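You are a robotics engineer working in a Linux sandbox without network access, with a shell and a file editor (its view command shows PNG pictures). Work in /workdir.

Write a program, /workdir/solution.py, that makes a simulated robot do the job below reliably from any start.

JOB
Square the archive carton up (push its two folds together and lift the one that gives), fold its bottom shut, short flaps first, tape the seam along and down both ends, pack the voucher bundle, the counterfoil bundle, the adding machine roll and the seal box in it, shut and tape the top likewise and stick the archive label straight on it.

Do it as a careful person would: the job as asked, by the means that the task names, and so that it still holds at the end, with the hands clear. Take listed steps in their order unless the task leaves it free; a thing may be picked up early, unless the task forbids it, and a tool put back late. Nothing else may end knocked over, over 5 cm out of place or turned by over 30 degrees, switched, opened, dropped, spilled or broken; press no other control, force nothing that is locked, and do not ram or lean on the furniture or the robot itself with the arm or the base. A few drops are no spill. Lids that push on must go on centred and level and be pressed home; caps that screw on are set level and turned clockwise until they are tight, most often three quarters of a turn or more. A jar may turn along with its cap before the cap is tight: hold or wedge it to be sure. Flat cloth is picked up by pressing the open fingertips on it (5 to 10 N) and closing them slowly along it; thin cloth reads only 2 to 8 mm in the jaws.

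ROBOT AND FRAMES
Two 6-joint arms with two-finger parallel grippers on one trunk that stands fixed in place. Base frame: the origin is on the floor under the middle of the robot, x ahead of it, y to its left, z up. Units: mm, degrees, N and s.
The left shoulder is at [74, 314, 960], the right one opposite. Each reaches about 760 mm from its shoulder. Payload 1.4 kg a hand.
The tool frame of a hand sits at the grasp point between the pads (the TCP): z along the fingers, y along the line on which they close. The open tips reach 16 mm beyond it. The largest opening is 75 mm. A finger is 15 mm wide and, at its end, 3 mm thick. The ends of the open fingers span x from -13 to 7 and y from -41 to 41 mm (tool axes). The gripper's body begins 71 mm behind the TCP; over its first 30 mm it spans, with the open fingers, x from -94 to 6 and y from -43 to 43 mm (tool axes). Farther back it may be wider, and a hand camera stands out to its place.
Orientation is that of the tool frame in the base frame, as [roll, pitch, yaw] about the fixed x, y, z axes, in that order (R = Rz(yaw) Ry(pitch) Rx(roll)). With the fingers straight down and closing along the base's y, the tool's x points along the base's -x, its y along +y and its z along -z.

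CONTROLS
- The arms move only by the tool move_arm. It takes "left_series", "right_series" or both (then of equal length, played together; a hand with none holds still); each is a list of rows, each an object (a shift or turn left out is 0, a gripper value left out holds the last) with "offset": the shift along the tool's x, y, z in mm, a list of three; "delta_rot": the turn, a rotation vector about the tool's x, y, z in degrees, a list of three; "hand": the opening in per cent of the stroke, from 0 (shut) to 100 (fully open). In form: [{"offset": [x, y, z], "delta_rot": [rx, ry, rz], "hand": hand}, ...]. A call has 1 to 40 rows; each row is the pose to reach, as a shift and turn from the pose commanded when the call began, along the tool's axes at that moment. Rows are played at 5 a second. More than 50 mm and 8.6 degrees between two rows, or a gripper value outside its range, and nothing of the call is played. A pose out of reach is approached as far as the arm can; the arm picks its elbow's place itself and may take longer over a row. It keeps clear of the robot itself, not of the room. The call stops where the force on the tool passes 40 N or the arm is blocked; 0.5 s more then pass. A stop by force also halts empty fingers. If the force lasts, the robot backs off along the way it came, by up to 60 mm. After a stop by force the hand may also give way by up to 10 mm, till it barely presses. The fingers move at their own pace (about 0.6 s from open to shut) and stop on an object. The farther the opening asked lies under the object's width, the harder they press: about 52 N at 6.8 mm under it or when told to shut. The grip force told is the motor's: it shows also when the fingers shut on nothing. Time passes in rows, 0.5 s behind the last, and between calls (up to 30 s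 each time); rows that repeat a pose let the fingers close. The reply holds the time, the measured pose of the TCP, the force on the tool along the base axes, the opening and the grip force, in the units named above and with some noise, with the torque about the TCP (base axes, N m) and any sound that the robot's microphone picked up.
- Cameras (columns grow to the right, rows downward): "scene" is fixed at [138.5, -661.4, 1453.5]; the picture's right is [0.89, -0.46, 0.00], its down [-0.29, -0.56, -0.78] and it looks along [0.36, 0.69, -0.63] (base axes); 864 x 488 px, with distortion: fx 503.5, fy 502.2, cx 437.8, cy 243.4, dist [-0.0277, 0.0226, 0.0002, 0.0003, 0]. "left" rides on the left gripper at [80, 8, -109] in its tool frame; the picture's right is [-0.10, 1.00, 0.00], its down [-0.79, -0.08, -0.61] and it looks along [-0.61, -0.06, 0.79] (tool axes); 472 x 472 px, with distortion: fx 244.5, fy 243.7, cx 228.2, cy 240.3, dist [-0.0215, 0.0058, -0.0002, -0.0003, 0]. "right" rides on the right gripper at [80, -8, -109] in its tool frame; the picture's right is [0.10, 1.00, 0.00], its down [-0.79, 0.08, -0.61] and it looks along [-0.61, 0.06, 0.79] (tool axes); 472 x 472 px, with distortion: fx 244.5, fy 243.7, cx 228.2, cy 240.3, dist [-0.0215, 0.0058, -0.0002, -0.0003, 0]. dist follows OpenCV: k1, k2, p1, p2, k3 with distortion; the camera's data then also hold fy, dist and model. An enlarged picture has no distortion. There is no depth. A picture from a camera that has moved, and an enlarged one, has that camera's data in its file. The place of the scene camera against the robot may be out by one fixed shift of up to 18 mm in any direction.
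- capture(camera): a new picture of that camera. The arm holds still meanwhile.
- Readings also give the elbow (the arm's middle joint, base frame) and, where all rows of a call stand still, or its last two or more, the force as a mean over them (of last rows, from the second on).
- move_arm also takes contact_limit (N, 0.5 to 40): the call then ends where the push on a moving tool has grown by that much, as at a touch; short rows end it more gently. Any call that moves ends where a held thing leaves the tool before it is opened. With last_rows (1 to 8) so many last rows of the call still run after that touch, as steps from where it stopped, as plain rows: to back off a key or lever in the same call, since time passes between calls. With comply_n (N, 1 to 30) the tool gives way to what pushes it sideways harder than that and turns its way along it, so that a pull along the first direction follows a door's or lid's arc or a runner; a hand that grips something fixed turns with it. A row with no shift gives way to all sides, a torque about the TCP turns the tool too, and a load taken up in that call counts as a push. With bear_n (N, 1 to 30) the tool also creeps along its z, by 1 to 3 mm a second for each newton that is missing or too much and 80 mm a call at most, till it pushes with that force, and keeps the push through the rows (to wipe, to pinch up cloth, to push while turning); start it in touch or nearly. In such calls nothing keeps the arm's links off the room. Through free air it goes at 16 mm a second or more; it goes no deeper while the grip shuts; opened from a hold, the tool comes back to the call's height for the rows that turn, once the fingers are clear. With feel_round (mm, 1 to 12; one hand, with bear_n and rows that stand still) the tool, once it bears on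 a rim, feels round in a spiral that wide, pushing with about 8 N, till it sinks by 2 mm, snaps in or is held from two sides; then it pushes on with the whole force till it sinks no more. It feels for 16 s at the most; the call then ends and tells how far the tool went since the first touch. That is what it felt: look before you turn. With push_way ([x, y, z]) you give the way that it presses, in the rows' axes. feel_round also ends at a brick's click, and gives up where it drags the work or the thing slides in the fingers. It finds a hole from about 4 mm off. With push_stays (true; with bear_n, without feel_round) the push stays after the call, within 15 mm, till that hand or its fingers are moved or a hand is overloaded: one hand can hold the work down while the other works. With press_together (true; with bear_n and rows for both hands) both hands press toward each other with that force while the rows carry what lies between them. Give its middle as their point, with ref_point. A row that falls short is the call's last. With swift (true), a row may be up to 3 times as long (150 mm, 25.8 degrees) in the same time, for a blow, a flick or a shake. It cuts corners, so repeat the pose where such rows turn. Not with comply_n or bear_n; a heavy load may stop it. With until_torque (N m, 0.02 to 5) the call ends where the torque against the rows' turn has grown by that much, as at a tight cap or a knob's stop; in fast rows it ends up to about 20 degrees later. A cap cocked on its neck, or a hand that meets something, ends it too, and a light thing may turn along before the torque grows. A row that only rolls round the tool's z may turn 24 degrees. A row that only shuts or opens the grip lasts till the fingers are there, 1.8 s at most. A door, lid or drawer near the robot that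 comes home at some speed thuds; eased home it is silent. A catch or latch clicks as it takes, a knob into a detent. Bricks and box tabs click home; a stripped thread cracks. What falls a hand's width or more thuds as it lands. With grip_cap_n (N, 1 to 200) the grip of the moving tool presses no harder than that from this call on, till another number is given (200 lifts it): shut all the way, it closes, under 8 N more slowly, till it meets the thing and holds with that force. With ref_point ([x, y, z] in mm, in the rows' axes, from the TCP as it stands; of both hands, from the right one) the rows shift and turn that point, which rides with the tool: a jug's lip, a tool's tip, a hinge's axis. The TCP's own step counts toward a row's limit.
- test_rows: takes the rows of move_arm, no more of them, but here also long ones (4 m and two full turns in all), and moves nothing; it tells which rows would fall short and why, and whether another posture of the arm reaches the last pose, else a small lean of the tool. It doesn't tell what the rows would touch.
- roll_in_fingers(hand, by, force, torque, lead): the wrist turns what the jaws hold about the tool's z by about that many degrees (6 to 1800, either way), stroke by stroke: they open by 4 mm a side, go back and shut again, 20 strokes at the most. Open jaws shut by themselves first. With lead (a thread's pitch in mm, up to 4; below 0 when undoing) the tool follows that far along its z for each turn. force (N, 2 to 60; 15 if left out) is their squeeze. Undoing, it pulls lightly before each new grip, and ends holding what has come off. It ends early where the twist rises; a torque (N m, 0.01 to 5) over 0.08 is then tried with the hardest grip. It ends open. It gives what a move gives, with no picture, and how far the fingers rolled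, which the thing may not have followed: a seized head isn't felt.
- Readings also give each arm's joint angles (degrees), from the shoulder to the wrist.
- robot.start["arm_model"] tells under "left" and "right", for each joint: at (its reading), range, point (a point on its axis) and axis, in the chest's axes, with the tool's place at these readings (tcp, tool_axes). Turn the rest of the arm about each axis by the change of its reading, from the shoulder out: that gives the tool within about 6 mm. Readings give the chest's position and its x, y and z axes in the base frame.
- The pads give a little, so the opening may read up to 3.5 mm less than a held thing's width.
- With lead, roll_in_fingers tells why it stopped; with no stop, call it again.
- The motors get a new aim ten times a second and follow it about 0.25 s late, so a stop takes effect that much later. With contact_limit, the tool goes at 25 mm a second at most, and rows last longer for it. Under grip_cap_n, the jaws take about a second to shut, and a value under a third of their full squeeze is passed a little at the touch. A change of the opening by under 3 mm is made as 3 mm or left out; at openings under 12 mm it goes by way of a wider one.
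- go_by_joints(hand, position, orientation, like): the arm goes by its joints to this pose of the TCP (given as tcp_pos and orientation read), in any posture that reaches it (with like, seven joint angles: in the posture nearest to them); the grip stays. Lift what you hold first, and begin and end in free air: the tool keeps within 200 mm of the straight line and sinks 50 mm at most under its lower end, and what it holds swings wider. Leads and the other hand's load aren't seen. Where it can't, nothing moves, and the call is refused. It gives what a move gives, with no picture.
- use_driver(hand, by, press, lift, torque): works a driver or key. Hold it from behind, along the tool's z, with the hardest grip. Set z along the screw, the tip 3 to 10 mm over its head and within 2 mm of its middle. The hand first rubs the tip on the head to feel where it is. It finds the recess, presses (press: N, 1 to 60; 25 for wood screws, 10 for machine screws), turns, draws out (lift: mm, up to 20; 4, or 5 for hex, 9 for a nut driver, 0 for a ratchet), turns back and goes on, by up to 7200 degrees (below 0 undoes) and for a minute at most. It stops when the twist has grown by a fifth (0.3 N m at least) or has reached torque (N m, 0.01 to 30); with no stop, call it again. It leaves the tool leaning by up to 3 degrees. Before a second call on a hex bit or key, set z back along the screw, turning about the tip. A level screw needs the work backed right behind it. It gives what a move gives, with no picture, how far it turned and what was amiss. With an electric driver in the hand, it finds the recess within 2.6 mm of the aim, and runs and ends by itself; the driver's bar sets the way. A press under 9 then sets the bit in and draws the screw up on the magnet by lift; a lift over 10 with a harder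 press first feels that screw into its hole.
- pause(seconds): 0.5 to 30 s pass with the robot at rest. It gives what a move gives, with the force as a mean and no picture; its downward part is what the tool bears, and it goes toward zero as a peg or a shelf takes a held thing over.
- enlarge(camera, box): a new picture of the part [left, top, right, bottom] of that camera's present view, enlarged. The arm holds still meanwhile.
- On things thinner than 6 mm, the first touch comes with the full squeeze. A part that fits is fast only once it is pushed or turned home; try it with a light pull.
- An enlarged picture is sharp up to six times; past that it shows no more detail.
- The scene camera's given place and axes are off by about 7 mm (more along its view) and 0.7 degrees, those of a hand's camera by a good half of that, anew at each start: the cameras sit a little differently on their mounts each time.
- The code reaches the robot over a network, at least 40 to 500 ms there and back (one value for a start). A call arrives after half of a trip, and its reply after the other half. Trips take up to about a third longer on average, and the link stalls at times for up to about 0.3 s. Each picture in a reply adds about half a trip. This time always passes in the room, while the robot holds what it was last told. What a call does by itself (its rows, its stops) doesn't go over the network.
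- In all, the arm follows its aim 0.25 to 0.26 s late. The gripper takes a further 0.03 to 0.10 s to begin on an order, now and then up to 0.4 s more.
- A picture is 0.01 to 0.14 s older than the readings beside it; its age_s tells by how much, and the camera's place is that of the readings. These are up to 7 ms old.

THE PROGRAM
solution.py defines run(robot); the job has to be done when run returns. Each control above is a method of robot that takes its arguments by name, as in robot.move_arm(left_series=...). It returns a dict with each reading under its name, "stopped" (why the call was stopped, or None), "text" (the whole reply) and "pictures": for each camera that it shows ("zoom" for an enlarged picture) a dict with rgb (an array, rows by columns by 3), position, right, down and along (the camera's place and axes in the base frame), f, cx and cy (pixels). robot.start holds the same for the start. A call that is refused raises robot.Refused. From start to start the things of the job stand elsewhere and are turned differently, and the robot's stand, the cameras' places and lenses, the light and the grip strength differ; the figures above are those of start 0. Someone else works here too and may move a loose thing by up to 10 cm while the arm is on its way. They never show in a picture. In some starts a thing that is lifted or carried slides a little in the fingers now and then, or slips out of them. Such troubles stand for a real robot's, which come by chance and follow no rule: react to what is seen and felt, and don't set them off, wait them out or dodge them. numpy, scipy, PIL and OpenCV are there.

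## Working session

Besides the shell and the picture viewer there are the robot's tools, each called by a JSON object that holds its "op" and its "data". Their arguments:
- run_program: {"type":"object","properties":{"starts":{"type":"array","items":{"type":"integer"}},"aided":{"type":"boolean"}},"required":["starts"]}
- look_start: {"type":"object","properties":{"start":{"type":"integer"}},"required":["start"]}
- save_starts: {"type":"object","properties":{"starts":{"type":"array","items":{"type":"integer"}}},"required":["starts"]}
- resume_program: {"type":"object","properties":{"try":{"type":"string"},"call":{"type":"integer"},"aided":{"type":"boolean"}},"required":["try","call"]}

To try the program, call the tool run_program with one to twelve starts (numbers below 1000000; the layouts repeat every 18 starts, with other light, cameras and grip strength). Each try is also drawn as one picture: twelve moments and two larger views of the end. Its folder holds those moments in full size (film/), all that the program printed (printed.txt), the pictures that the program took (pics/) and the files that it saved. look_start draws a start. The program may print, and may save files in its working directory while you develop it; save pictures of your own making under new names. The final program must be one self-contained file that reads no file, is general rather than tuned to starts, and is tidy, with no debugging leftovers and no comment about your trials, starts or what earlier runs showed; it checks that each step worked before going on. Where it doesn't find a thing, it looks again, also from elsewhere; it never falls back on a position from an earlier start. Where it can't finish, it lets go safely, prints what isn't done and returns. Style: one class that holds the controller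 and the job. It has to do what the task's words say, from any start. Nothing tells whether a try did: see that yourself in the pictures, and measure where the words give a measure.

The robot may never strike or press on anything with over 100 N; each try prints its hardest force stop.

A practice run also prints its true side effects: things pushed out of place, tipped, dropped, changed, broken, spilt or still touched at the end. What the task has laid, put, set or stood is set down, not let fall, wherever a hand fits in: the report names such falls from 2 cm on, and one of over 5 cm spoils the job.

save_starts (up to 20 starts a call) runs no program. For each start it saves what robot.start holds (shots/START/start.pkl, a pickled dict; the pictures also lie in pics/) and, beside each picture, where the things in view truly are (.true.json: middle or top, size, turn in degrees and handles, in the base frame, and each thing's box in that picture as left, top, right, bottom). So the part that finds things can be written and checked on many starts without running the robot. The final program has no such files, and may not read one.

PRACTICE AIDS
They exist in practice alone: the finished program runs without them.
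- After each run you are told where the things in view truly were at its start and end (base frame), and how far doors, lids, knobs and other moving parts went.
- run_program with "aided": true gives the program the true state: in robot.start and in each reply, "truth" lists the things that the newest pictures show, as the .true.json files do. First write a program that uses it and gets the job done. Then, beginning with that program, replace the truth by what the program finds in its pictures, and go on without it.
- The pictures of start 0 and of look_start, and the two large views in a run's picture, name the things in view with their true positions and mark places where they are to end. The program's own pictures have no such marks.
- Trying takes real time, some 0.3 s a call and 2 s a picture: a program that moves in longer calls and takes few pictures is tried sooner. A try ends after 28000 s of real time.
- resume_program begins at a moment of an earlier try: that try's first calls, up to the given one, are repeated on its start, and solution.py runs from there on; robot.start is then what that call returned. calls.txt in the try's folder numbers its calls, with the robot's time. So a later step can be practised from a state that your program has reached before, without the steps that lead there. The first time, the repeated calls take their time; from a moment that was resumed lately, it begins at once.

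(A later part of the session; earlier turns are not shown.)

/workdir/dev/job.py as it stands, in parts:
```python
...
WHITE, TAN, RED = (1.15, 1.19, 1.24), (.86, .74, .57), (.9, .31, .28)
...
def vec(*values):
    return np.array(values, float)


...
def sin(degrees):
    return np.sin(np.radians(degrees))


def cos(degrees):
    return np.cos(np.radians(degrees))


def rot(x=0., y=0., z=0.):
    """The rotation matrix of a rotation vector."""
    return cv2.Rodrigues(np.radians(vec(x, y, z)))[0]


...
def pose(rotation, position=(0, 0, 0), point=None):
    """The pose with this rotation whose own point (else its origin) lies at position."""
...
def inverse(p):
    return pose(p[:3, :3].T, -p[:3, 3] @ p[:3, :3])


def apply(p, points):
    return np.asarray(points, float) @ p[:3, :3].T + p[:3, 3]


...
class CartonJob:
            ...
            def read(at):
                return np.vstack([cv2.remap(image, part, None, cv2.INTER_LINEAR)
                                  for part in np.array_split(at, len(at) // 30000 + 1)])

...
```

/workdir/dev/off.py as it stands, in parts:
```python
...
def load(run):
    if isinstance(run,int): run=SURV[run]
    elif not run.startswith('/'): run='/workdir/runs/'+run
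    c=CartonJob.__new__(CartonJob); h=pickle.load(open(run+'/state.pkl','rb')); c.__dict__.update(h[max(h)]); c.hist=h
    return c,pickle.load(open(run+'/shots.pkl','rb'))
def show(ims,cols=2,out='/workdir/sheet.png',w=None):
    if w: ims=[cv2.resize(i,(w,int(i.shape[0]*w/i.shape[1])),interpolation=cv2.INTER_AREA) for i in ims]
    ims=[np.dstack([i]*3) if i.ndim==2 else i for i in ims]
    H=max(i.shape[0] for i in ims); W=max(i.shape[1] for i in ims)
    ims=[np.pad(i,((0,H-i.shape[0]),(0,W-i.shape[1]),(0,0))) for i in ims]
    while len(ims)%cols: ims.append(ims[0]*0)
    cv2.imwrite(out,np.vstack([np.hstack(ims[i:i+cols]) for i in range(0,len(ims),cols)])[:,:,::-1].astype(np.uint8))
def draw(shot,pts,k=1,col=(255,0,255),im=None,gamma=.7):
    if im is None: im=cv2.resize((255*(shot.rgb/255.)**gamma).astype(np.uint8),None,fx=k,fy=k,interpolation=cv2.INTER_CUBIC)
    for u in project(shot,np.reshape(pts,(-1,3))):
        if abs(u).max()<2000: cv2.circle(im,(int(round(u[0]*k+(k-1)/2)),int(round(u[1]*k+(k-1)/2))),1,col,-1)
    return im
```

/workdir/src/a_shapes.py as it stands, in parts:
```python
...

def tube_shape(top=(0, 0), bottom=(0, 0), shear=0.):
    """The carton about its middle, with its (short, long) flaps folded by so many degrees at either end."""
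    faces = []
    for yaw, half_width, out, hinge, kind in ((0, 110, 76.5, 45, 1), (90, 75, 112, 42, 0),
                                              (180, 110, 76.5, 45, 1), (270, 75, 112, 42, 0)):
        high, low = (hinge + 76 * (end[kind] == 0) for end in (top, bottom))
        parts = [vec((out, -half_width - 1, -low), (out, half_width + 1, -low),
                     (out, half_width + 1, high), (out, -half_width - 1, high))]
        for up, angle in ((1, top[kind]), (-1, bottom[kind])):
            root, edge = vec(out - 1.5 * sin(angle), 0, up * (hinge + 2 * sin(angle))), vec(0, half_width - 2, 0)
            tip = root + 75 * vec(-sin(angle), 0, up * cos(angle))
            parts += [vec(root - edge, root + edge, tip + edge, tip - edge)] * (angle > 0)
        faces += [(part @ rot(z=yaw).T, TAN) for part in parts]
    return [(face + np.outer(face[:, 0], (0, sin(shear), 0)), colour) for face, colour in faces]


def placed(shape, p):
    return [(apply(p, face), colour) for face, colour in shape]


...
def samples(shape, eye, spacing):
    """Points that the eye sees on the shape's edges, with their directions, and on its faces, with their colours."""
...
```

```bash
cd /workdir; cat src/c_calibration.py src/d_sight.py
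```

```text
    # ------------------------------------------------------------------ calibration

    @staticmethod
    def features(shot, plane, size):
        """Features of a plane in a picture: their places on it, their rays and their descriptors."""
        step = 1.2
        grey = cv2.cvtColor(shot.rgb, cv2.COLOR_RGB2GRAY).astype(np.float32)
        view, free = (rectify(shot, image, plane, size, step) for image in (grey, shot.free))
        free = cv2.erode(free, np.ones((9, 9)))
        if free.sum() < 3000:
            return None
        view = 255 * np.clip(view / np.percentile(view[free > 0], 98), 0, 1) ** .8
        sift = cv2.SIFT_create(1500, contrastThreshold=.02, enable_precise_upscale=True)
        points, descriptors = sift.detectAndCompute(view.astype(np.uint8), free)
        if len(points) < 20:
            return None
        places = np.array([point.pt for point in points]) * step
        local = apply(inverse(shot.pose) @ plane, np.c_[places, np.zeros(len(places))])
        return SimpleNamespace(places=places, rays=unit(local),
                               descriptors=np.sqrt(descriptors / descriptors.sum(1, keepdims=True)))

    def match(self, shots, plane, size, reach, flat):
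        """Rows (picture, ray, other picture, ray) for features that lie within reach of each other on a plane."""
        found, rows = [self.features(shot, plane, size) for shot in shots], []
        for (i, a), (j, b) in itertools.combinations(enumerate(found), 2):
            if a is None or b is None or shots[i].camera == shots[j].camera == 'scene':
                continue
            likeness = a.descriptors @ b.descriptors.T * (cdist(a.places, b.places) < reach)
            best, (second, first) = likeness.argmax(1), np.sort(likeness, axis=1)[:, -2:].T
            good = (likeness.argmax(0)[best] == np.arange(len(best))) & (first > .88) & (1 - first < .7 * (1 - second))
            if flat and good.sum() >= 12:
                inliers = cv2.findHomography(a.places[good], b.places[best[good]], cv2.RANSAC, 2.5)[1]
                good[good] = inliers.ravel() > 0
            if good.sum() >= (12 if flat else 3):
                ends = [np.c_[np.full(good.sum(), k), rays] for k, rays in ((i, a.rays[good]), (j, b.rays[best[good]]))]
                rows.append(np.hstack(ends[::-1] if shots[j].camera == 'scene' else ends)[:30])
        return np.vstack(rows + [np.zeros((0, 8))])

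    @staticmethod
    def bundle(shots, leaflet, on_leaflet, on_desk, scales):
        """The cameras' poses and the leaflet's plane that explain the matches best, whatever the arms read."""
        def unpack(x):
            cameras = np.array([shot.pose @ nudge(six) for shot, six in zip(shots, x[3:].reshape(-1, 6))])
            return cameras, leaflet @ nudge([*x[:2], 0, 0, 0, x[2]])

        def sights(cameras, rows):
            return [(cameras[k, :3, 3], np.einsum('nij,nj->ni', cameras[k, :3, :3], rays))
                    for k, rays in ((rows[:, c].astype(int), rows[:, c + 1:c + 4]) for c in (0, 4))]

        def errors(x):
            cameras, plane = unpack(x)
            (a, u), (b, v) = sights(cameras, on_leaflet)
            spots = a + u * ((plane[:3, 3] - a) @ plane[:3, 2] / (u @ plane[:3, 2]))[:, None]
            misses = (unit(spots - b) - v).ravel()
            (a, u), (b, v) = sights(cameras, on_desk)
            base = unit(b - a)
            spans = np.sqrt(1 - ((base * u).sum(1) ** 2 + (base * v).sum(1) ** 2) / 2)
            return 244 * np.r_[misses, (np.cross(u, v) * base).sum(1) / spans]

        sigma = np.r_[1, 5, 60, [1, 1, 1, 4, 4, 4] * len(shots)]
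        x = 0 * sigma
        for scale in scales:
            x = least_squares(errors, x, 0 * x, sigma, scale, 2)[0]
        return unpack(x)

    def fit_arms(self, shots, cameras, leaflet):
        """Set the errors of the arms and cameras so that they explain these poses, up to their common frame."""
        def regauged(p, x):
            middle = vec(400, 0, 1000)
            return shifted(nudge(x[:6]) @ pose(p[:3, :3], (p[:3, 3] - middle) * (1 + x[6] / 100)), *middle)

        def errors(x):
            for arm, values in zip(self.arms.values(), x[13:].reshape(2, 16)):
                arm.offsets, arm.base, arm.mount, arm.flex = values[:6], values[6:9], nudge(values[9:15]), 1 + values[15]
            self.scene.mount = nudge(x[7:13])
            gaps = [inverse(self.camera_pose(shot)) @ regauged(camera, x) for shot, camera in zip(shots, cameras)]
            return np.ravel([[*rotvec(gap[:3, :3]) / .08, *gap[:3, 3] / (1.5 if shot.camera == 'scene' else .6)]
                             for shot, gap in zip(shots, gaps)])

        sigma = np.r_[[5] * 3, [50] * 3, 3, [.7] * 3, 10, 10, 15,
                      ([1, .6, .6, 2.5, 2.5, 2.5] + [7] * 3 + [.3] * 3 + [2.5, 2.5, 6, .15]) * 2]
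        x = 0 * sigma
        for scale in (100, 8, 2):
            x, left = least_squares(errors, x, 0 * x, sigma, scale, 2)
        return regauged(leaflet, x), np.median(abs(left))

    def calibrate(self, shots):
        """Find how far the arms and the cameras truly are from their readings, from what the pictures share."""
        leaflet, on_desk = LEAFLET, np.zeros((0, 8))
        for reach, scales in ((200, (30, 6, 1.5)), (15, (2, 1, .5))):
            on_leaflet = self.match(shots, leaflet @ frame(-420, -230), (840, 460), reach, True)
            if reach < 100:
                on_desk = self.match(shots, frame(230, -650, DESK + 25), (520, 1150), 70, False)
            cameras, leaflet = self.bundle(shots, leaflet, on_leaflet, on_desk, scales)
            matched = np.bincount(np.r_[on_leaflet, on_desk][:, [0, 4]].astype(int).ravel(), minlength=len(shots)) > 60
            leaflet, misfit = self.fit_arms(list(itertools.compress(shots, matched)), cameras[matched], leaflet)
            for shot in shots:
                self.place_picture(shot)
        if misfit > 1.5 or matched.sum() < 14:
            raise RuntimeError('the pictures do not agree with each other')
        self.learn_white(shots, leaflet)
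        return leaflet

    def learn_white(self, shots, leaflet):
        """Take the leaflet's paper for white, for each camera."""
        for camera in (*HANDS, 'scene'):
            views = [(rectify(shot, shot.rgb, leaflet @ frame(-120, -100), (240, 200), 4),
                      rectify(shot, shot.free, leaflet @ frame(-120, -100), (240, 200), 4))
                     for shot in shots if shot.camera == camera]
            whites = [np.percentile(rgb[free > 0], 75, axis=0) for rgb, free in views if free.mean() > .3]
            self.white[camera] = np.median(whites or [(200, 200, 200)], axis=0).astype(np.float32)

    # ------------------------------------------------------------------ finding things

    def likeness(self, shots, shape, p, moves, step):
        """How well the pictures show the shape at the pose p after each of these moves (x, y, z, yaw): 0 to 1."""
        turns, which = np.unique(moves[:, 3], return_inverse=True)
        turns = np.array([p[:3, :3] @ rot(z=yaw) for yaw in turns])
        centres = apply(p, moves[:, :3])
        size = np.ptp(corners(shape), axis=0).max()
        sums, counts = np.zeros((2, len(moves))), np.zeros((2, len(moves)))
        for shot in shots:
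            blur = np.clip(.5 * step * shot.lens[0, 0] / np.linalg.norm(shot.pose[:3, 3] - p[:3, 3]), .6, 12)
            image = cv2.GaussianBlur(shot.rgb.astype(np.float32), (0, 0), blur) / self.white[shot.camera]
            image = np.dstack([image, shot.free.astype(np.float32)])

            def pixels(points):
                places = np.einsum('tij,nj->tni', turns, points)[which] + centres[:, None]
                return project(shot, places).astype(np.float32)

            def read(at):
                return np.vstack([cv2.remap(image, part, None, cv2.INTER_LINEAR)
                                  for part in np.array_split(at, len(at) // 30000 + 1)])

            edges, spots = samples(shape, apply(inverse(p), shot.pose[:3, 3]), size / (8 if step > 2 else 20))
            if not len(edges) or not len(spots):
                continue
            at = pixels(edges[:, :3])
            across = (pixels(edges[:, :3] + edges[:, 3:]) - at)[..., ::-1] * np.float32([1, -1])
            across *= (.6 + blur) / (np.linalg.norm(across, axis=2, keepdims=True) + 1e-6)
            a, b, inside = read(at + across), read(at - across), read(pixels(spots[:, :3]))
            contrast = np.linalg.norm((a - b)[..., :3], axis=2)
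            tint = np.log(inside[..., :3] + .03) - np.log(spots[:, 3:] + .03)
            shade = tint.mean(2, keepdims=True)
            fit = np.exp(-(((tint - shade) / .17) ** 2).sum(2) - (shade[..., 0] / .9) ** 2)
            for i, (value, free) in enumerate(((contrast / (contrast + .15), a[..., 3] * b[..., 3]),
                                               (fit, inside[..., 3]))):
                sums[i] += (value * free).mean(1)
                counts[i] += free.mean(1)
        return (.65, .35) @ (sums / (counts + .15)) * np.clip(counts[0] / .45, 0, 1)

    def locate(self, shots, shape, guess, reach=25, turn=10, lift=0):
        """The pose near the guess at which the pictures show the shape best, and how well they do."""
        radius = np.linalg.norm(corners(shape)[:, :2], axis=1).max()

        def search(p, step, *spans):
            grids = (np.linspace(-span, span, 2 * int(np.ceil(span / unit_step - .01)) + 1)
                     for span, unit_step in zip(spans, (step, step, step, np.degrees(1.5 * step / radius))))
            moves = np.array(list(itertools.product(*grids)))
            scores, found = self.likeness(shots, shape, p, moves, step), []
            while scores.max() > -1 and len(found) < 4:
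                best = moves[scores.argmax()]
                found.append((p @ frame(*best), scores.max()))
                scores[np.linalg.norm(moves[:, :2] - best[:2], axis=1) < 2.5 * step] = -1
            return found

        step = np.clip(reach / 8, 3, min(radius / 5, 13))
        found = search(guess, step, reach, reach, lift, turn)
        while step > .7:
            spans = step, step, step * (lift > 0), np.degrees(1.5 * step / radius) * (turn > 0)
            step /= 2 if step < 5 else 2.5
            found = sorted((search(p, step, *spans)[0] for p, _ in found), key=lambda item: -item[1])
            found = found[:3 if step > 2.5 else 1]
        return found[0]

    def level(self, shots, height):
        """Shift the frame in which the arms and cameras were calibrated up by height."""
        for arm in self.arms.values():
            arm.base = arm.base + (0, 0, height)
        told = self.scene.shot.told
        self.scene.mount = inverse(told) @ shifted(told @ self.scene.mount, z=height)
        for shot in shots:
            self.place_picture(shot)

    def search(self, shots, shapes, guess, turn):
        """Which of the shapes the pictures show near the guess, or a hand's width off: (score, index, pose)."""
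        found = [self.locate(shots, shape, guess, 24, min(turn, 12)) for shape in shapes]
        index = int(np.argmax([score for _, score in found]))
        p, score = found[index]
        far, far_score = self.locate(shots, shapes[index], guess, 120, turn)
        return (far_score, index, far) if far_score > score + .03 else (score, index, p)

    def viewpoints(self, hands, centre, distance, attempt):
        """Postures with room round them from which the hands' cameras see a place; others at each attempt."""
        postures, others = {}, None
        for hand in hands:
            options = (pose(leaning(-SIDE[hand] * (heading + (0, -22, 18)[attempt % 3]), lean), centre,
                            (15, 0, distance * part - 109))
                       for part in (1, .85, 1.15) for lean in (48, 38, 58, 28) for heading in (62, 45, 25, 80, 0))
            view = self.best(options, lambda p: self.strain(hand, [p], 25, 0, others), 3)
            postures[hand] = self.posture(hand, view)[0]
            others = self.balls(hand, postures[hand], 0)
        return postures

    def find(self, name, shapes, guess, hands=HANDS, turn=25, shots=None):
        """Look for a thing, from several sides if need be; note where it is, and tell which shape it has."""
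        points = apply(guess, corners(shapes[0]))
        centre, radius = (points.min(0) + points.max(0)) / 2, np.linalg.norm(np.ptp(points, axis=0)) / 2
        self.add_obstacle(name, guess, np.vstack([corners(shape) for shape in shapes]))
        for attempt in range(4):
            if attempt or not shots:
                distance = np.clip(2.1 * radius + 40 * attempt, 280, 400)
                self.travel(opening=SHUT, **self.viewpoints(hands, centre, distance, attempt))
                shots = [self.capture(hand) for hand in hands] + self.enlarge(centre, radius + 120)
            score, index, p = self.search(shots, shapes, guess, turn)
            if score > .3:
                self.places[name] = p
                self.add_obstacle(name, p, corners(shapes[index]))
                return index
        raise RuntimeError(f'the {name} is not to be seen')

    def look_round(self):
        """Calibrate, find all things of the job and choose the place of work between them."""
        shots = self.survey()
        leaflet = self.calibrate(shots)
        shots = [shots[i] for i in (0, 1, 2, 3, 4, 5, 6, 7, 10, 11, -2, -1)]
        label = self.locate(shots, LABEL_SHAPE, frame(405, -375, 834), 190, 10)[0]
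        label = self.locate(shots, LABEL_SHAPE, label, 12, 4, 18)[0]
        self.level(shots, 840 - label[2, 3])
        leaflet = self.locate(shots, LEAFLET_SHAPE, shifted(leaflet, z=840 - label[2, 3]), 200, 3)[0]
        self.add_obstacle('leaflet', leaflet, ((-210, -160, -20), (210, 151, 0)))
        self.add_obstacle('desk', frame(), ((250, -1000, 600), (1200, 1000, DESK)))
        self.find('label', [LABEL_SHAPE], shifted(label, z=840 - label[2, 3]), ['right'], 10, shots)
        feeder = self.places['feeder'] = shifted(self.places['label'], z=DESK - 840)
        self.add_obstacle('feeder', feeder, ((-33, -60, 0), (86, 60, 87)))
        self.add_obstacle('tape board', feeder, ((-58, -235, 0), (222, 95, 12)))
        self.add_obstacle('tape sign', feeder, ((212, -235, 0), (222, 95, 28)))
        self.find('gun', [GUN_SHAPE], feeder @ frame(97, -213, 41, -90), ['right'], 15, shots)
        for name, good in GOODS.items():
            turn = 0 if good[0][0] == good[0][1] else 90
            guess = self.locate(shots, good_shape(*good), frame(510, 270, BOARD), 200, turn)[0]
            self.find(name, [good_shape(*good)], guess, ['left'], turn, shots)
        voucher, counterfoil = (self.places[name][:3, 3] for name in list(GOODS)[:2])
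        board = pose(facing((0, 0, 1), voucher - counterfoil), (voucher + counterfoil) / 2)
        self.add_obstacle('goods board', board, ((-142, -80, -12), (142, 80, 0)))
        self.find('carton', [FLAT_SHAPE], frame(455, 40, DESK), HANDS, 35, shots)

        right = feeder[1, 3] + 95
        left = apply(board, [(x, y, 0) for x in (-140, 140) for y in (-80, 80)])[:, 1].min()
        near, far = feeder[0, 3] - 88, apply(leaflet, (0, -151, 0))[0]
        y = right + 288 + np.clip((left - right - 460) / 3, 0, 20)
        self.places['flat'] = frame(min(480 - .3 * max(y, 0), far - 130), y, DESK)
        self.places['work'] = frame(np.clip(440, near + 112, far - 150), np.clip(-30, right + 144, left - 146))
```

```bash
cd /workdir; cat src/e_erect.py src/f_fold.py
```

```text
    # ------------------------------------------------------------------ squaring and turning the carton

    def find_carton(self, shapes, guess=None, hands=HANDS):
        return self.find('carton', shapes, self.places['carton'] if guess is None else guess, hands)

    def approach(self, ways, opening=SHUT, speed=60):
        """Travel to the first pose of each hand's way to the carton, then follow the rest of it."""
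        self.travel(opening=opening, **{hand: way[0] for hand, way in ways.items()})
        self.move(**{hand: way[1:] for hand, way in ways.items()}, speed=speed)

    def press(self, push, **options):
        """Stay, and let the hands' pushes grow or fade."""
        self.move(**{hand: self.goal(hand) for hand in push}, push=push, **{'least': 3, **options})

    def slide_flat(self):
        """Slide the flat carton under two fingertips to where both of its folds can be reached."""
        start, end = self.places['carton'], self.places['flat']
        fingers = {'left': pose(leaning(-30, 20), (0, 60, 11), TIP), 'right': pose(leaning(30, 20), (0, -200, 14), TIP)}
        self.approach(both(lambda hand: [shifted(start @ fingers[hand], z=up) for up in (45, 0)]))
        self.press(both(lambda hand: (0, 0, -5)))
        shifts = both(lambda hand: ((end - start) @ fingers[hand])[:3, 3])
        self.move(**both(lambda hand: [blend(start, end, t) @ fingers[hand] for t in (.25, .5, .75, 1)]), speed=50,
                  push=both(lambda hand: 2 * shifts[hand] / (np.linalg.norm(shifts[hand]) + 5) + (0, 0, -5)))
        for _ in range(2):
            for hand in HANDS:
                self.firm(hand, vec(0, 0, 1))
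            self.press(both(lambda hand: self.arms[hand].push))
        self.press(FREE)
        self.move(**both(lambda hand: shifted(end @ fingers[hand], z=50)), speed=100)
        self.find_carton([FLAT_SHAPE], end)

    def push_folds(self):
        """Squeeze the two folds, lift the right one, and bend the walls past square so that they spring back to it."""
        flat = self.places['carton']
        axes = flat[:3, :3]

        def left(y, z):
            return flat @ pose(rot(x=-29) @ facing((.1, 0, -1), (-1, 0, 0)), (0, y, z), (3, 3, 15))

        def right(y, z, roll=0., lean=2., outward=.15, height=12.):
            return flat @ pose(rot(x=-lean) @ facing((outward, 0, -1), (-cos(roll), -sin(roll), 0)), (0, y, z),
                               (-(2 + height) * sin(roll), (3 + .29 * height) * cos(roll), 14 - height))

        def arc(angle):
            return right(-106 - 153 * cos(angle), 6 + 153 * sin(angle), np.interp(angle, (35, 70), (0, 85)),
                         np.interp(angle, (60, 85, 110, 150), (2, 14, 14, 0)), .15 + angle / 400,
                         np.interp(angle, (14, 45, 90), (11, 16, 20)))

        self.approach({'left': [left(126, z) for z in (70, 20, -2)], 'right': [right(-274, z) for z in (80, 30, 11)]})
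        self.press({'left': (0, 0, -3), 'right': (0, 0, -1)})
        self.move(left(108, -2), right(-256, 11), speed=25, hold=2)
        self.move(left(111, -2), right(-259, 11), least=3, push={'left': axes @ (0, -5, -3), 'right': axes @ (0, 5, 0)})
        self.move(right=right(-256, 50), speed=25)
        for force in (14, 20, 26):
            self.press({'left': axes @ (0, -force, -5), 'right': axes @ (0, force, -2)}, least=4)
        for first, last, across, down in ((14, 25, 14, 4), (25, 40, 9, 4), (40, 70, 6, 8), (70, 88, 3.5, 14)):
            self.move(self.goal('left'), [arc(angle) for angle in np.linspace(first, last, 4)[1:]], speed=70,
                      push={'left': axes @ (0, -.6 * across, -1), 'right': axes @ (0, across, -down)})
        self.move([left(130, 12), left(150, 70), left(290, 200)], push=FREE)
        for first, last, across, down in ((88, 100, 1, 13), (100, 115, 0, 7), (115, 132, 0, 6)):
            self.move(right=[arc(angle) for angle in np.linspace(first, last, 4)[1:]], speed=70,
                      push={'right': axes @ (0, across, -down)})
        self.call('pause', seconds=6)
        self.move(right=[arc(115), arc(100), shifted(arc(90), 0, -30, 30)], speed=80, push=FREE)

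    def square_up(self):
        self.find_carton([FLAT_SHAPE])
        for _ in range(3):
            if (abs(self.places['carton'] - self.places['flat'])[:2, [0, 3]] > ((1, 18), (.07, 7))).any():
                self.slide_flat()
        self.push_folds()
        self.find_carton([lying(tube_shape())], shifted(self.places['carton'], z=LYING - DESK))

    def upend(self, height):
        """Lift the lying carton by its upper flap and stand it on its far end, at the place of work."""
        carton, work, length = self.places['carton'], self.places['work'], height - DESK + 105

        def way(hand, side, slant):
            def pinch(place, tilt, yaw=0.):
                along, aside = vec(cos(tilt), 0, -sin(tilt)), vec(0, SIDE[hand], 0)
                return pose(rot(z=yaw) @ facing(cos(slant) * along - sin(slant) * aside, aside), place)

            def arc(tilt, up):
                return apply(work, (151 * sin(tilt) - length * cos(tilt) - 76, side,
                                    DESK + length * sin(tilt) + 151 * cos(tilt) + up))

            start, yaw = apply(carton, (-105, side, 80)), yaw_of(carton)
            lifted = [pinch([*(start + (arc(70, 0) - start) * part)[:2], arc(tilt, 22)[2]], tilt, yaw * (1 - part))
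                      for tilt, part in ((12, 0), (30, .25), (50, .6), (70, 1))]
            lowered = [pinch(arc(tilt, up), min(tilt, 85)) for tilt, up in ((78, 0), (84, -2), (90, -2))]
            return [backed(pinch(start, 12, yaw), 45), pinch(start, 12, yaw)] + lifted + lowered

        del self.obstacles['carton']
        options = [(hand, SIDE[hand] * side, slant) for side in (40, 70, 0) for hand in HANDS for slant in (30, 15, 45)]
        hand, side, slant = self.best(options, lambda option: self.strain(option[0], way(*option), 10, 34))
        poses = way(hand, side, slant)
        self.add_obstacle('carton', carton, ((-121, -115, -77), (height - DESK, 115, 79)))
        self.approach({hand: poses[:2]}, {hand: 34}, 80)
        if self.grip(hand, 0) < .8:
            raise RuntimeError('the fingers missed the flap')
        self.move(**{hand: poses[2:6]}, speed=80, spin=30)
        self.move(**{hand: poses[6:]}, speed=35, spin=20)
        self.grip(hand, 22)
        self.move(**{hand: backed(poses[-1], 50)}, speed=80)

    def stand_tube(self):
        self.upend(ON_FLAPS)
        self.find_carton([tube_shape()], shifted(self.places['work'], z=ON_FLAPS))

    def tumble(self):
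        """Clamp the carton by its end walls and lay it down with its open end toward the robot."""
        carton = self.places['carton']

        def clamp(hand, x, z, turn, out=0.):
            pitch = 55 - turn * (hand == 'left')
            slant = min(24, np.degrees(np.arcsin(.22 / cos(pitch)))) if hand == 'left' else 23
            inward, along = vec(0, -SIDE[hand], 0), vec(sin(pitch), 0, -cos(pitch))
            return carton @ pose(facing(cos(slant) * inward + sin(slant) * along, along),
                                 (x, SIDE[hand] * (112 + out), z + DESK - ON_FLAPS), (-2, 0, 14))

        self.approach(both(lambda hand: [clamp(hand, -58, 130, 0, out) for out in (25, 1)]), {'left': 46, 'right': 0})
        self.press(both(lambda hand: carton[:3, :3] @ (0, -10 * SIDE[hand], .5)), least=4)
        way = ((0, -58, 18), (20, -48, 18), (45, -11, 18), (70, 14, 18), (84, 14, 12), (84, 14, 0), (86, 14, -3))
        self.move(**both(lambda hand: [clamp(hand, x, 130 * cos(turn) + 134 * sin(turn) + up, turn)
                                       for turn, x, up in way]), speed=70, spin=25, least=2)
        self.move(**both(lambda hand: clamp(hand, 14, 134, 86)), push=FREE, least=3)
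        self.move(**both(lambda hand: clamp(hand, 14, 142, 80, 20)))
        self.find_carton([lying(tube_shape(bottom=(90, 90)))], carton @ frame(26, 0, LYING - ON_FLAPS))

    def stand_box(self):
        self.upend(UPRIGHT)
        self.find_carton([tube_shape(bottom=(90, 90))], shifted(self.places['work'], z=UPRIGHT))

    def swivel(self, yaw, shape):
        """Turn the standing carton about its middle with two fingers that push its walls opposite ways."""
        carton = self.places['carton']
        turn = yaw - yaw_of(carton)
        fingers = ({'left': (leaning(-75, 36, -15), (77, 80), (1, 0)), 'right': (leaning(15, 30), (-77, -85), (-1, 0))}
                   if turn > 0 else
                   {'left': (leaning(-60, 28, -25), (55, 113), (0, 1)),
                    'right': (leaning(15, 22, 15), (-55, -113), (0, -1))})

        def finger(hand, angle, out, up=0):
            rotation, place, normal = fingers[hand]
            tool, normal = pose(rotation, (*place, LID - 28), TIP), vec(*normal, 0)
            edges = apply(tool, FINGER_EDGES)
            inside = ((edges - (*place, 0)) @ normal)[edges[:, 2] < LID].min()
            return carton @ frame(z=up, yaw=angle) @ shifted(tool, *normal * (out - inside))

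        self.approach(both(lambda hand: [finger(hand, 0, *at) for at in ((22, 60), (18, 0), (3, 0))]), speed=100)
        self.move(**both(lambda hand: [finger(hand, angle, 0) for angle in np.linspace(0, turn + 4 * np.sign(turn), 7)]),
                  speed=60)
        self.move(**both(lambda hand: [finger(hand, turn, 20), finger(hand, turn, 30, 70)]))
        self.find_carton([shape], carton @ frame(yaw=turn))

    # ------------------------------------------------------------------ folding and packing

    def on_short_flap(self, hand, angle):
        """The pose of a fingertip on a short flap that is folded so far, and the push that holds it there."""
        carton, side = self.places['carton'], SIDE[hand]
        outward = vec(0, side * cos(angle), sin(angle))
        place = vec(-2, side * (111.5 - 58 * sin(angle)), 41.7 + 58 * cos(angle)) + 2.5 * outward
        lean = np.interp(angle, (100, 150), (38, 14))
        tool = pose(facing((.03, -side * sin(lean), -cos(lean)), (0, side, 0)), place,
                    (np.interp(angle, (60, 100), (0, 5)), 0, 14))
        return carton @ tool, carton[:3, :3] @ outward * -np.interp(angle, (0, 40, 100, 120), (1.5, 6.4, 6.4, 3.5))

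    def fold_short_flaps(self, over):
        """Fold both short flaps; the hands named bend theirs far over, so that it stays down, and let go."""
        def fold(hands, angles, **options):
            for first, last in zip(angles, angles[1:]):
                self.move(**{hand: [self.on_short_flap(hand, a)[0] for a in np.linspace(first, last, 4)[1:]]
                             for hand in hands}, speed=50,
                          push={hand: self.on_short_flap(hand, last)[1] for hand in hands}, **options)

        def away(hand, angle, y, z):
            return shifted(self.on_short_flap(hand, angle)[0], *self.places['carton'][:3, :3] @ (0, SIDE[hand] * y, z))

        self.approach(both(lambda hand: [away(hand, 0, y, 0) for y in (30, 0)]))
        fold(HANDS, (0, 20, 45, 70, 92))
        fold(over, (92, 122, 142))
        fold(over, (142, 160), hold=10)
        self.move(**{hand: [away(hand, angle, 0, 0) for angle in (140, 120, 100, 80, 55)] + [away(hand, 55, 50, 55)]
                     for hand in over}, speed=100, push=FREE)

    def on_long_flap(self, hand, angle):
        """The pose of a finger whose slanting back rides on a long flap's edge, and its push: left on the near one."""
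        side, late = SIDE[hand], max(0, angle - 50) / 40
        tip = 76 * vec(sin(min(angle, 50)), cos(min(angle, 50))) - ((26, 15) if hand == 'left' else (22, 18))
        tip += (vec(55, 2) - tip) * late
        rotation = (facing((0, -sin(50), -cos(50)), (-1, 0, 0)) if hand == 'left' else
                    rot(y=-35) @ facing((0, sin(50), -cos(50)), (0, -1, 0)))
        push = (side * np.interp(angle, (0, 20, 50, 90), (2, 3, 3, 0)), 0,
                -np.interp(angle, (0, 20, 50, 70, 90), (2, 3.5, 4, 5.5, 8.5)))
        place = (side * (tip[0] - 76), side * (15 * late - 9) - 5, 45.7 + tip[1])
        return self.places['carton'] @ pose(rotation, place, TIP), self.places['carton'][:3, :3] @ push

    def plough(self, hands, angles):
        """Fold these hands' long flaps through the angles."""
        if angles[0] == 0:
            self.approach({hand: [shifted(self.on_long_flap(hand, 0)[0], -10 * SIDE[hand], 0, 22),
                                  self.on_long_flap(hand, 0)[0]] for hand in hands})
        for first, last in zip(angles, angles[1:]):
            self.move(**{hand: [self.on_long_flap(hand, a)[0] for a in ((first + last) / 2, last)] for hand in hands},
                      speed=50, push={hand: self.on_long_flap(hand, last)[1] for hand in hands})

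    def leave_long_flaps(self):
        self.call('pause', seconds=3)
        self.move(**both(lambda hand: [self.on_long_flap(hand, angle)[0] for angle in (70, 50, 35)]
                         + [shifted(self.on_long_flap(hand, 35)[0], 0, 60 * SIDE[hand], 40)]), speed=100, push=FREE)

    def fold_bottom(self):
        self.fold_short_flaps(HANDS)
        self.find_carton([tube_shape((90, 0))])
        self.plough(HANDS, (0, 15, 32, 50, 68, 80, 90))
        self.leave_long_flaps()
        if self.find_carton([tube_shape((90, 50)), tube_shape((90, 0))]):
            raise RuntimeError('the long flaps stay up')

    def fold_top(self):
        """The goods leave room to bend only the right short flap over, so the far long flap traps the left one."""
        self.fold_short_flaps(['right'])
        self.plough(['right'], (0, 15, 32, 50))
        held = self.goal('left')
        self.move([shifted(held, 0, 5, 15), shifted(held, 0, 30, 70)], push=FREE)
        self.plough(['left'], (0, 15, 32, 50))
        self.plough(HANDS, (50, 68, 80, 90))
        self.leave_long_flaps()
        if self.find_carton([tube_shape((90, angle), (90, 90)) for angle in (48, 0)]):
            raise RuntimeError('the long flaps stay up')

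    def hover(self, name, hand, shape, turn, grasp, opening, height=65):
        """Go above a thing and look again till it is seen to lie there; returns the pose that takes it."""
        for _ in range(4):
            before = self.places[name]
            self.travel(opening={hand: opening}, **{hand: backed(grasp(before), height)})
            self.find(name, [shape], before, [hand], turn, [self.capture(hand)] + self.enlarge(before[:3, 3], 300))
            if (apart(grasp(before), grasp(self.places[name])) < (12, 10)).all():
                return grasp(self.places[name])
        raise RuntimeError(f'the {name} does not stay in its place')

    def pack_good(self, name, x, y, off, lean, floor):
        """Set a good down in the carton at (x, y), floor above its bottom, gripped off its middle and leaning."""
        (length, width, height), arm, carton = GOODS[name][0], self.arms['left'], self.places['carton']
        opening = min(75, width + 16)

        def grasp(p):
            if length == width:
                p = frame(*p[:3, 3], 90)
            options = [p @ frame(yaw=yaw) @ pose(np.diag([1., -1, -1]), (-off, 0, height - 3)) for yaw in (0, 180)]
            wrists = [self.posture('left', option) for option in options]
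            tool = self.true_pose('left', min(wrists, key=lambda item: item[1].sum() + abs(item[0][5]) / 20)[0])
            lowest = apply(tool, [(0, side * opening / 2, 16) for side in (-1, 1)])[:, 2].min()
            return shifted(tool, z=max(0, BOARD + 1 - lowest))

        def inside(up):
            low = floor + height - 3 + width / 2 * sin(abs(lean)) + 7 + DESK - UPRIGHT
            return carton @ pose(rot(y=-lean) @ rot(z=90) @ np.diag([1., -1, -1]),
                                 (x - min(up, 80) * sin(lean) / cos(lean), y, low + up))

        tool = self.hover(name, 'left', good_shape(*GOODS[name]), 90 * (length != width), grasp, opening)
        self.move([backed(tool, 40), tool], speed=80)
        if abs(self.grip('left', 0, 14) - width + 1) > 6:
            raise RuntimeError(f'the fingers missed the {name}')
        del self.obstacles[name]
        arm.weight, arm.load = 1, vec(*[(off + end * (length - width) / 2, 0, height / 2, width * .6) for end in (-1, 1)])
        self.move(backed(tool, 65), speed=100)
        self.travel(inside(190 - floor))
        self.move([inside(up) for up in (150 - floor, 110, 70, 40, 10)], speed=120)
        self.move(inside(0), speed=40)
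        self.grip('left', arm.opening + 9, 200)
        arm.weight, arm.load = 0, np.zeros((0, 4))
        self.move([inside(up) for up in (25, 70, 110, 160 - floor)], speed=150)

    def pack(self):
        voucher, counterfoil, roll, seal = GOODS
        self.pack_good(voucher, 33, 5, 10, 10, 0)
        self.pack_good(counterfoil, -25, 5, 10, -6, 0)
        self.pack_good(roll, 31, 12, 0, 8, 28)
        self.pack_good(seal, -25, 8, 0, -5, 24)
        self.find_carton([tube_shape(bottom=(90, 90))])
```

```bash
cd /workdir; cat src/g_tape.py src/z_tail.py; cat dev/wrap.py dev/res.sh dev/lg.sh dev/off.py dev/build.sh; ls runs | tail
```

```text
    # ------------------------------------------------------------------ taping and labelling

    def take_gun(self):
        arm = self.arms['right']
        tool = self.hover('gun', 'right', GUN_SHAPE, 25, lambda p: p @ GUN_GRASP, 42, 75)
        self.move(right=[backed(tool, 40), tool], speed=80)
        if not 17 < self.grip('right', 0) < 26:
            raise RuntimeError('the fingers missed the tape gun')
        to_tool = inverse(GUN_GRASP)
        arm.weight, arm.weight_at, arm.contact = 3.9, apply(to_tool, (-125, 45, 0)), to_tool[:3, 3]
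        self.move(right=[shifted(tool, z=40), turned(shifted(tool, -10, 0, 130), (0, -25, 0))], speed=100)
        arm.load = np.c_[apply(to_tool, GUN_BALLS[:, :3]), GUN_BALLS[:, 3]]
        del self.obstacles['gun']

    def put_gun_back(self):
        arm, tool = self.arms['right'], self.places['gun'] @ GUN_GRASP
        self.travel(right=turned(shifted(tool, -10, 0, 130), (0, -25, 0)))
        self.move(right=[shifted(tool, z=40), shifted(tool, z=12)], speed=100)
        self.move(right=shifted(tool, z=-1), speed=30)
        arm.weight, arm.load, arm.contact = 0, np.zeros((0, 4)), vec(0, 0, 12)
        self.move(right=tool, least=3)
        self.grip('right', 42)
        self.move(right=backed(tool, 75))
        self.add_obstacle('gun', self.places['gun'], corners(GUN_SHAPE))

    def lay_tape(self):
        """Roll the tape up the right end, along the seam and down the left end, while the left hand holds the flaps."""
        lid = self.places['carton'] @ frame(z=LID)
        axes, wall, top, end = lid[:3, :3], 1, 2, 122

        def gun(y, z, lean):
            return lid @ pose(rot(x=-lean) @ facing((-1, 0, 0), (0, 0, -1)), (0, y, z)) @ GUN_GRASP

        def roll(y, z, lean, push=(0, 0), on=None, firm=True):
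            if firm:
                self.firm('right', None if on is None else axes[:, on])
            self.move(right=gun(y, z, lean), speed=40, spin=20, least=3, push={'right': axes @ (0, *push)})
            return (inverse(lid) @ self.where('right') @ inverse(GUN_GRASP))[1:3, 3]

        def straddle(z):
            return lid @ pose(leaning(-90, 32), (0, 65, z), (2, 0, 14))

        def aside(z):
            return lid @ pose(leaning(-152, 48, -75), (58, 40, z), TIP)

        self.travel(right=gun(-165, -18, -8))
        self.travel(straddle(75), opening={'left': 60})
        self.move(straddle(32), speed=60, push={'left': (0, 0, -3)})
        self.move(straddle(2), speed=40, push={'left': (0, 0, -15)})
        self.add_obstacle('carton', lid, ((-78, -115, DESK - lid[2, 3]), (78, 115, 0)))

        roll(-end - 18, -46, -8)
        roll(-end - 10, -46, -8)
        roll(-end, -46, -8, (1.5, 0))
        lid = lid @ frame(y=np.clip(roll(-end, -45, -8, (5.5, 0), wall)[0] + end, -10, 10))
        for z in (-32, -19, -6):
            roll(-end, z, -8, (5.5, 0), wall)
        roll(-end, -4, -8, (.5, 0), firm=False)
        roll(-end - 2, 18, -4, firm=False)
        roll(-105.5, 19, 0)
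        roll(-104.5, 12.5, 0, (0, -1.5))
        roll(-103.5, 12.5, 0, (0, -6), top)
        for y in (-72, -42, -12):
            roll(y, 12.5, 0, (1, -6), top)

        self.move([shifted(self.goal('left'), *axes @ (20, 20, 30)), aside(25)], push=FREE, opening=SHUT)
        self.move(aside(1), speed=50, push={'left': (0, 0, -2)})
        self.press({'left': (0, 0, -15)})
        for y, lean in ((18, 3), (48, 8), (76, 18), (88, 32), (95, 47), (101, 47), (105.5, 47)):
            roll(y, 12.5, lean, (0, -5.5), top)
        roll(107.5, 12.5, 47, (0, -1), firm=False)
        for out in (0, 6, 12, 18):
            if roll(end + out, -2, 47, (0, -.5), firm=False)[1] < 0:
                break
        roll(end + 2, -8, 47, (-2, 0), firm=False)
        for z, lean in ((-10, 47), (-22, 49), (-34, 52), (-46, 52)):
            roll(end + 2, z, lean, (-6, 0), wall)
        self.heard = ''
        roll(end + 2, -46, 38, (-3, 0), wall)
        roll(end + 4, -46, 30, (-1, 0), wall)
        roll(end + 30, -30, 30, firm=False)
        roll(end + 40, 40, 30)
        self.move([aside(16), shifted(aside(70), y=40)], push=FREE)

    def tape(self, bottom):
        """Turn the carton so that both hands reach the seam, and tape it."""
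        self.swivel(59, tube_shape((90, 50), bottom))
        self.take_gun()
        self.lay_tape()
        self.put_gun_back()
        if self.find_carton([tube_shape((90, angle), bottom) for angle in (90, 50)]):
            raise RuntimeError('the tape does not hold the flaps')

    def tape_bottom(self):
        self.tape((0, 0))
        self.swivel(0, tube_shape((90, 90)))

    def tape_top(self):
        self.tape((90, 90))

    def stick_label(self):
        """Take the label by its free end, let it hang, and lay it along the seam from its far end on."""
        lid = self.places['carton'] @ frame(z=LID)

        def pinch(p, swing):
            return p @ pose(leaning(0, 45, -90) @ rot(y=swing), (-55, 0, -2), (0, 0, 4))

        def laying(y, z):
            return lid @ pose(leaning(-90, 60, -90), (0, y, z)) @ pose(rot(y=swing), (0, 0, 4), (0, 0, 4))

        swing = self.best((0, 8, -8, 16, -16, 24, -24), lambda swing: self.strain(
            'right', [backed(pinch(self.places['label'], swing), back) for back in (35, 0)], -99))
        tool = self.hover('label', 'right', LABEL_SHAPE, 10, lambda p: pinch(p, swing), 22, 50)
        self.move(right=[backed(tool, 35), tool], speed=50)
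        self.grip('right', 0)
        del self.obstacles['label']
        self.move(right=[shifted(tool, z=20), shifted(tool, 8, 0, 70), shifted(tool, 8, 0, 130)], speed=50)
        self.travel(right=laying(27, 110))
        self.move(right=[laying(*at) for at in ((27, 74), (38, 58), (48, 38), (55, 18), (57, 9))], speed=30)
        self.move(right=laying(57, 16), opening={'right': 11}, least=3)
        self.move(right=laying(85, 22), speed=20)
        self.move(right=laying(85, 70), speed=60)
        self.travel(lid @ pose(leaning(-95, 22), (0, -42, 40), TIP))
        for y in (-42, 0, 42):
            self.move([lid @ pose(leaning(-95, 22), (0, y, z), TIP) for z in (12, 0)], speed=60)
            self.press({'left': (0, 0, -7)})
            self.move(lid @ pose(leaning(-95, 22), (0, y, 14), TIP), speed=60, push=FREE)
        self.find('label', [LABEL_SHAPE], lid @ frame(z=2, yaw=90), HANDS, 20)

    # ------------------------------------------------------------------ the job

    def steps(self):
        return (('look round', self.look_round), ('square the carton up', self.square_up),
                ('stand it on its top', self.stand_tube), ('fold its bottom shut', self.fold_bottom),
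                ('tape its bottom', self.tape_bottom), ('lay it down', self.tumble),
                ('stand it upright', self.stand_box), ('pack the goods', self.pack),
                ('fold its top shut', self.fold_top), ('tape its top', self.tape_top),
                ('stick the label on', self.stick_label))

    def run(self):
        steps = self.steps()
        for i, (name, step) in enumerate(steps):
            try:
                step()
            except (RuntimeError, self.robot.Refused) as trouble:
                print(f'Could not {name}: {trouble}. Not done:', ', '.join(name for name, _ in steps[i:]))
                break
        self.travel(PARKED, PARKED)

def run(robot):
    CartonJob(robot).run()
"""dev wrapper: logging, truth, saved pictures, resume"""
import sys,os,pickle,copy,time,traceback
sys.path.insert(0,'/workdir/dev')
from job import *
from PIL import Image
np.set_printoptions(suppress=True,linewidth=170,precision=1)
class Dev(CartonJob):
    def __init__(s,robot,resume=None):
        s.n=0; s.t=0; s.truth={}; s.logf=open('log.txt','w'); s.shots=[]; s.hist={}; s.t0=time.time()
        if resume:
            d=pickle.load(open(f'/workdir/runs/{resume[0]}/state.pkl','rb'))
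            s.__dict__.update(d[resume[1]]); s.hist={k:v for k,v in d.items() if k<=resume[1]}; s.robot=robot; s.note(robot.start)
        else: super().__init__(robot)
    def log(s,*a): print(f'[{s.n} t={s.t:.0f} w={time.time()-s.t0:.0f}]',*a,file=s.logf,flush=True)
    def mark(s,tag=''):
        s.hist[s.n]=copy.deepcopy({k:v for k,v in s.__dict__.items() if k not in('robot','logf','hist','shots','t0')}); s.log('MARK',tag)
        pickle.dump(s.hist,open('state.pkl','wb'))
    def close(s):
        s.mark('END'); pickle.dump(s.shots,open('shots.pkl','wb'))
    def note(s,r):
        super().note(r); s.t=r.get('time',s.t)
        for t in r.get('truth') or []: s.truth[t['name'].replace('archive carton ','')]=dict(t,n=s.n)
    def call(s,name,**kw):
        s.n+=1
        try: r=super().call(name,**kw)
        except Exception as e: s.n-=1; s.log('REFUSED',name,e); raise
        extra=[l for l in r['text'].split('\n') if not l.startswith(('left_','right_','time','chest','left joints','right joints','taken')) and 'times; it has' not in l and not l.startswith('stops so far')]
        if r['stopped'] or extra: s.log(name,'STOP' if r['stopped'] else '',extra or r['stopped'])
        return r
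    def read_picture(s,camera,picture):
        p=super().read_picture(camera,picture); p.n=s.n; p.truth=copy.deepcopy(s.truth); s.shots.append(p); return p
    def status(s,tag='',hs=HANDS):
        for h in ([hs] if isinstance(hs,str) else hs):
            a=s.arms[h]; s.log(tag,h[0],'p',s.where(h)[:3,3],'lag',s.goal(h)[:3,3]-s.where(h)[:3,3],round(apart(s.goal(h),s.where(h))[1],1),'F',a.force,'op',a.opening)
    def angles(s,tag=''):
        t=s.truth.get('archive carton',{})
        s.log(tag,'carton',t.get('centre'),t.get('yaw'),t.get('tilt'),t.get('n'),' '.join(k.replace(' flap','').replace(' bottom','B').replace(' top','T').replace(' wall','W')+'=%d'%v['now']+('' if v['n']==s.n else '?') for k,v in sorted(s.truth.items()) if 'now' in v and 'drawer' not in k))
    def find(s,name,shapes,guess,*a,**k):
        i=super().find(name,shapes,guess,*a,**k); p=s.places[name]
        t=s.truth.get({'carton':'archive carton','label':'archive label','gun':'red tape gun'}.get(name,name))
        if t:
            c=vec(*t['centre']); y=t['yaw']
            if shapes[0] is FLAT_SHAPE and 'back wall' in s.truth:
                b=s.truth['back wall']; t=dict(t,n=b['n']); c=vec(*b['centre'])+p[:3,1]*150
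            if name=='carton' and 790<c[2]: c=min((c+rot(z=y+k*90)@vec(76,0,0) for k in (1,3)),key=lambda v:np.linalg.norm((v-p[:3,3])[:2]))
            if name=='gun': p=p@frame(-134,57)
            s.log('FOUND',name,i,p[:3,3],round(yaw_of(p),1),'err',(p[:3,3]-c)[:2],round((yaw_of(p)-y+45)%90-45,1),'age',s.n-t['n'])
        if name=='carton': s.angles()
        return i
    def search(s,shots,shapes,guess,turn):
        r=super().search(shots,shapes,guess,turn); s.log('score %.2f'%r[0],r[1],'from guess',apart(r[2],guess)); return r
    def move(s,*a,**k):
        f=sys._getframe(1)
        while f.f_code.co_name in('press','approach','roll','fold'): f=f.f_back
        try: super().move(*a,**k)
        finally:
            hs=[h for i,h in enumerate(HANDS) if k.get(h) is not None or len(a)>i and a[i] is not None]
            s.log(f'{f.f_code.co_name}:{f.f_lineno}',*[f"{h[0]} p{s.where(h)[:3,3].round()} lag{(s.goal(h)[:3,3]-s.where(h)[:3,3]).round()} F{s.arms[h].force.round()} o{s.arms[h].opening:.0f}" for h in hs])
            if f.f_code.co_name not in('lay_tape','pack_good','take_gun','put_gun_back'): s.angles('   ')
    def go(s,first=None,last=None):
        steps=s.steps(); names=[f.__name__ for _,f in steps]; done=[]
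        try:
            for n,f in steps[names.index(first) if first else 0:names.index(last)+1 if last else None]:
                s.mark(f.__name__); f(); done.append(f.__name__)
            s.travel(PARKED,PARKED)
        except Exception as e:
            s.log('FAIL',traceback.format_exc()); print('FAIL in',f.__name__,repr(e)[:150])
        finally: s.close()
class Fake:
    """dry run: perfect arms, blank pictures"""
    class Refused(Exception): pass
    def __init__(s,start=16):
        s.start=pickle.load(open(f'/workdir/shots/{start}/start.pkl','rb')); s.pics=s.start['pictures']; s.k=CartonJob(s); s.t=0
        s.q=both(lambda h:s.k.arms[h].q); s.op=both(lambda h:75.); s.cmd=both(lambda h:s.k.arms[h].command)
        s.told=both(lambda h:s.k.read_picture(h,s.pics[h]).told)
        for a in s.k.arms.values(): a.flex=0
    def rep(s):
        r={'stopped':None,'text':'time','time':s.t,'pictures':{}}
        for h in HANDS: r.update({h+'_tcp_pos':0,h+'_joint angles':np.insert(s.q[h],2,0),h+'_wrist_force':[0,0,0],h+'_opening':s.op[h]})
        return r
    def move_arm(s,**kw):
        for h in HANDS:
            if h+'_series' in kw:
                prev=M0=s.cmd[h]; n=len(kw[h+'_series']); assert n<=40
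                for row in kw[h+'_series']:
                    cur=M0@pose(rot(*row['delta_rot']),row['offset']); g=apart(prev,cur); prev=cur; assert g[0]<=50 and g[1]<=8.6,g
                    s.q[h]=s.k.inverse_kinematics(h,cur,s.q[h])[0]; s.op[h]=row.get('hand',s.op[h]/.75)*.75
                s.cmd[h]=cur
        s.t+=n/5+.8
        return s.rep()
    def go_by_joints(s,hand,position,orientation,like):
        s.cmd[hand]=pose(Rotation.from_euler('xyz',orientation,degrees=True).as_matrix(),position); return s.rep()
    def pause(s,seconds): s.t+=seconds; return s.rep()
    def capture(s,camera):
        C=s.k.read_pose(camera,s.q[camera])@s.told[camera]; s.t+=.5
        return {'stopped':None,'text':'taken','pictures':{camera:dict(s.pics[camera],position=C[:3,3],right=C[:3,0],down=C[:3,1],along=C[:3,2])}}
    def enlarge(s,camera,box): s.t+=.5; return {'stopped':None,'text':'taken','pictures':{'zoom':s.pics[camera]}}
#!/bin/bash
# res.sh run call first last
cat > /workdir/solution.py <<F
import sys
sys.path.insert(0,'/workdir/dev')
from wrap import *
def run(robot):
    Dev(robot,('$1',$2)).go('$3',${4:+'$4'})
F
bash /workdir/dev/build.sh
#!/bin/bash
# compact log: lg.sh run [pattern-from]
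sed -E 's/ w=[0-9]+\]/]/; s/\.([] ])/\1/g; s/  +/ /g; s/\[ /[/g; s/ (front|back|left|right)[BT]=-?0\??//g' /workdir/runs/$1/log.txt | awk -v p="$2" 'p==""||$0~p{f=1} f' | cut -c1-${W:-170}
"""offline helpers"""
import sys,glob; sys.path.insert(0,'/workdir/dev')
from wrap import *
SURV={int(f.split('start')[1]):f for f in glob.glob('/workdir/runs/07[34]_start*')}
class NoRobot:
    start=None
def load(run):
    if isinstance(run,int): run=SURV[run]
    elif not run.startswith('/'): run='/workdir/runs/'+run
    c=CartonJob.__new__(CartonJob); h=pickle.load(open(run+'/state.pkl','rb')); c.__dict__.update(h[max(h)]); c.hist=h
    return c,pickle.load(open(run+'/shots.pkl','rb'))
def show(ims,cols=2,out='/workdir/sheet.png',w=None):
    if w: ims=[cv2.resize(i,(w,int(i.shape[0]*w/i.shape[1])),interpolation=cv2.INTER_AREA) for i in ims]
    ims=[np.dstack([i]*3) if i.ndim==2 else i for i in ims]
    H=max(i.shape[0] for i in ims); W=max(i.shape[1] for i in ims)
    ims=[np.pad(i,((0,H-i.shape[0]),(0,W-i.shape[1]),(0,0))) for i in ims]
    while len(ims)%cols: ims.append(ims[0]*0)
    cv2.imwrite(out,np.vstack([np.hstack(ims[i:i+cols]) for i in range(0,len(ims),cols)])[:,:,::-1].astype(np.uint8))
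def draw(shot,pts,k=1,col=(255,0,255),im=None,gamma=.7):
    if im is None: im=cv2.resize((255*(shot.rgb/255.)**gamma).astype(np.uint8),None,fx=k,fy=k,interpolation=cv2.INTER_CUBIC)
    for u in project(shot,np.reshape(pts,(-1,3))):
        if abs(u).max()<2000: cv2.circle(im,(int(round(u[0]*k+(k-1)/2)),int(round(u[1]*k+(k-1)/2))),1,col,-1)
    return im
#!/bin/bash
cat /workdir/src/[a-z]_*.py > /workdir/dev/job.py
074_start5
074_start7
074_start8
074_start9
075_start1
075_start16
076_start16
077_start16
078_start16
079_start16
```

```bash
cd /workdir; python - <<'E'
import re
s=open('src/a_shapes.py').read()
old=s[s.index('def tube_shape'):s.index('def placed')]
new='''def tube_shape(top=(0, 0), bottom=(0, 0), shear=0.):
    """The carton about its middle, with its (short, long) flaps folded by so many degrees at either end."""
    faces = []
    for yaw, half_width, out, hinge, kind in ((0, 112, 78, 45, 1), (90, 77, 113, 42, 0),
                                              (180, 112, 78, 45, 1), (270, 77, 113, 42, 0)):
        high, low = (hinge + 76 * (end[kind] == 0) for end in (top, bottom))
        parts = [vec((out, -half_width - 1, -low), (out, half_width + 1, -low),
                     (out, half_width + 1, high), (out, -half_width - 1, high))]
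        for up, angle in ((1, top[kind]), (-1, bottom[kind])):
            root, edge = vec(out - 1.5 * sin(angle), 0, up * (hinge + 2 * sin(angle))), vec(0, half_width - 3, 0)
            tip = root + 76 * vec(-sin(angle), 0, up * cos(angle))
            parts += [vec(root - edge, root + edge, tip + edge, tip - edge)] * (angle > 0)
        faces += [(part @ rot(z=yaw).T, TAN) for part in parts]
    return [(face + np.outer(face[:, 0], (0, sin(shear), 0)), colour) for face, colour in faces]


'''
s=s.replace(old,new).lstrip('\n')
open('src/a_shapes.py','w').write('\n\n'+s)
E
bash dev/build.sh; cat > /tmp/v1.py <<'E'
import sys; sys.path.insert(0,'/workdir/dev')
from off import *
c,shots=load('079_start16')
print([(s.camera,s.n) for s in shots])
S=shots[-3:]
p=c.places['carton']
ims=[]
for s in S:
    e,sp=samples(tube_shape((90,90)),apply(inverse(p),s.pose[:3,3]),8)
    k=2 if s.camera!='scene' else 1
    ims.append(draw(s,apply(p,e[:,:3]),k))
show(ims,3,w=660)
E
python /tmp/v1.py
```

```text
[('left', 89), ('right', 90), ('scene', 91), ('left', 103), ('right', 104), ('scene', 105), ('left', 111), ('right', 112), ('scene', 113), ('right', 115), ('scene', 116), ('left', 169), ('right', 170), ('scene', 171)]
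```

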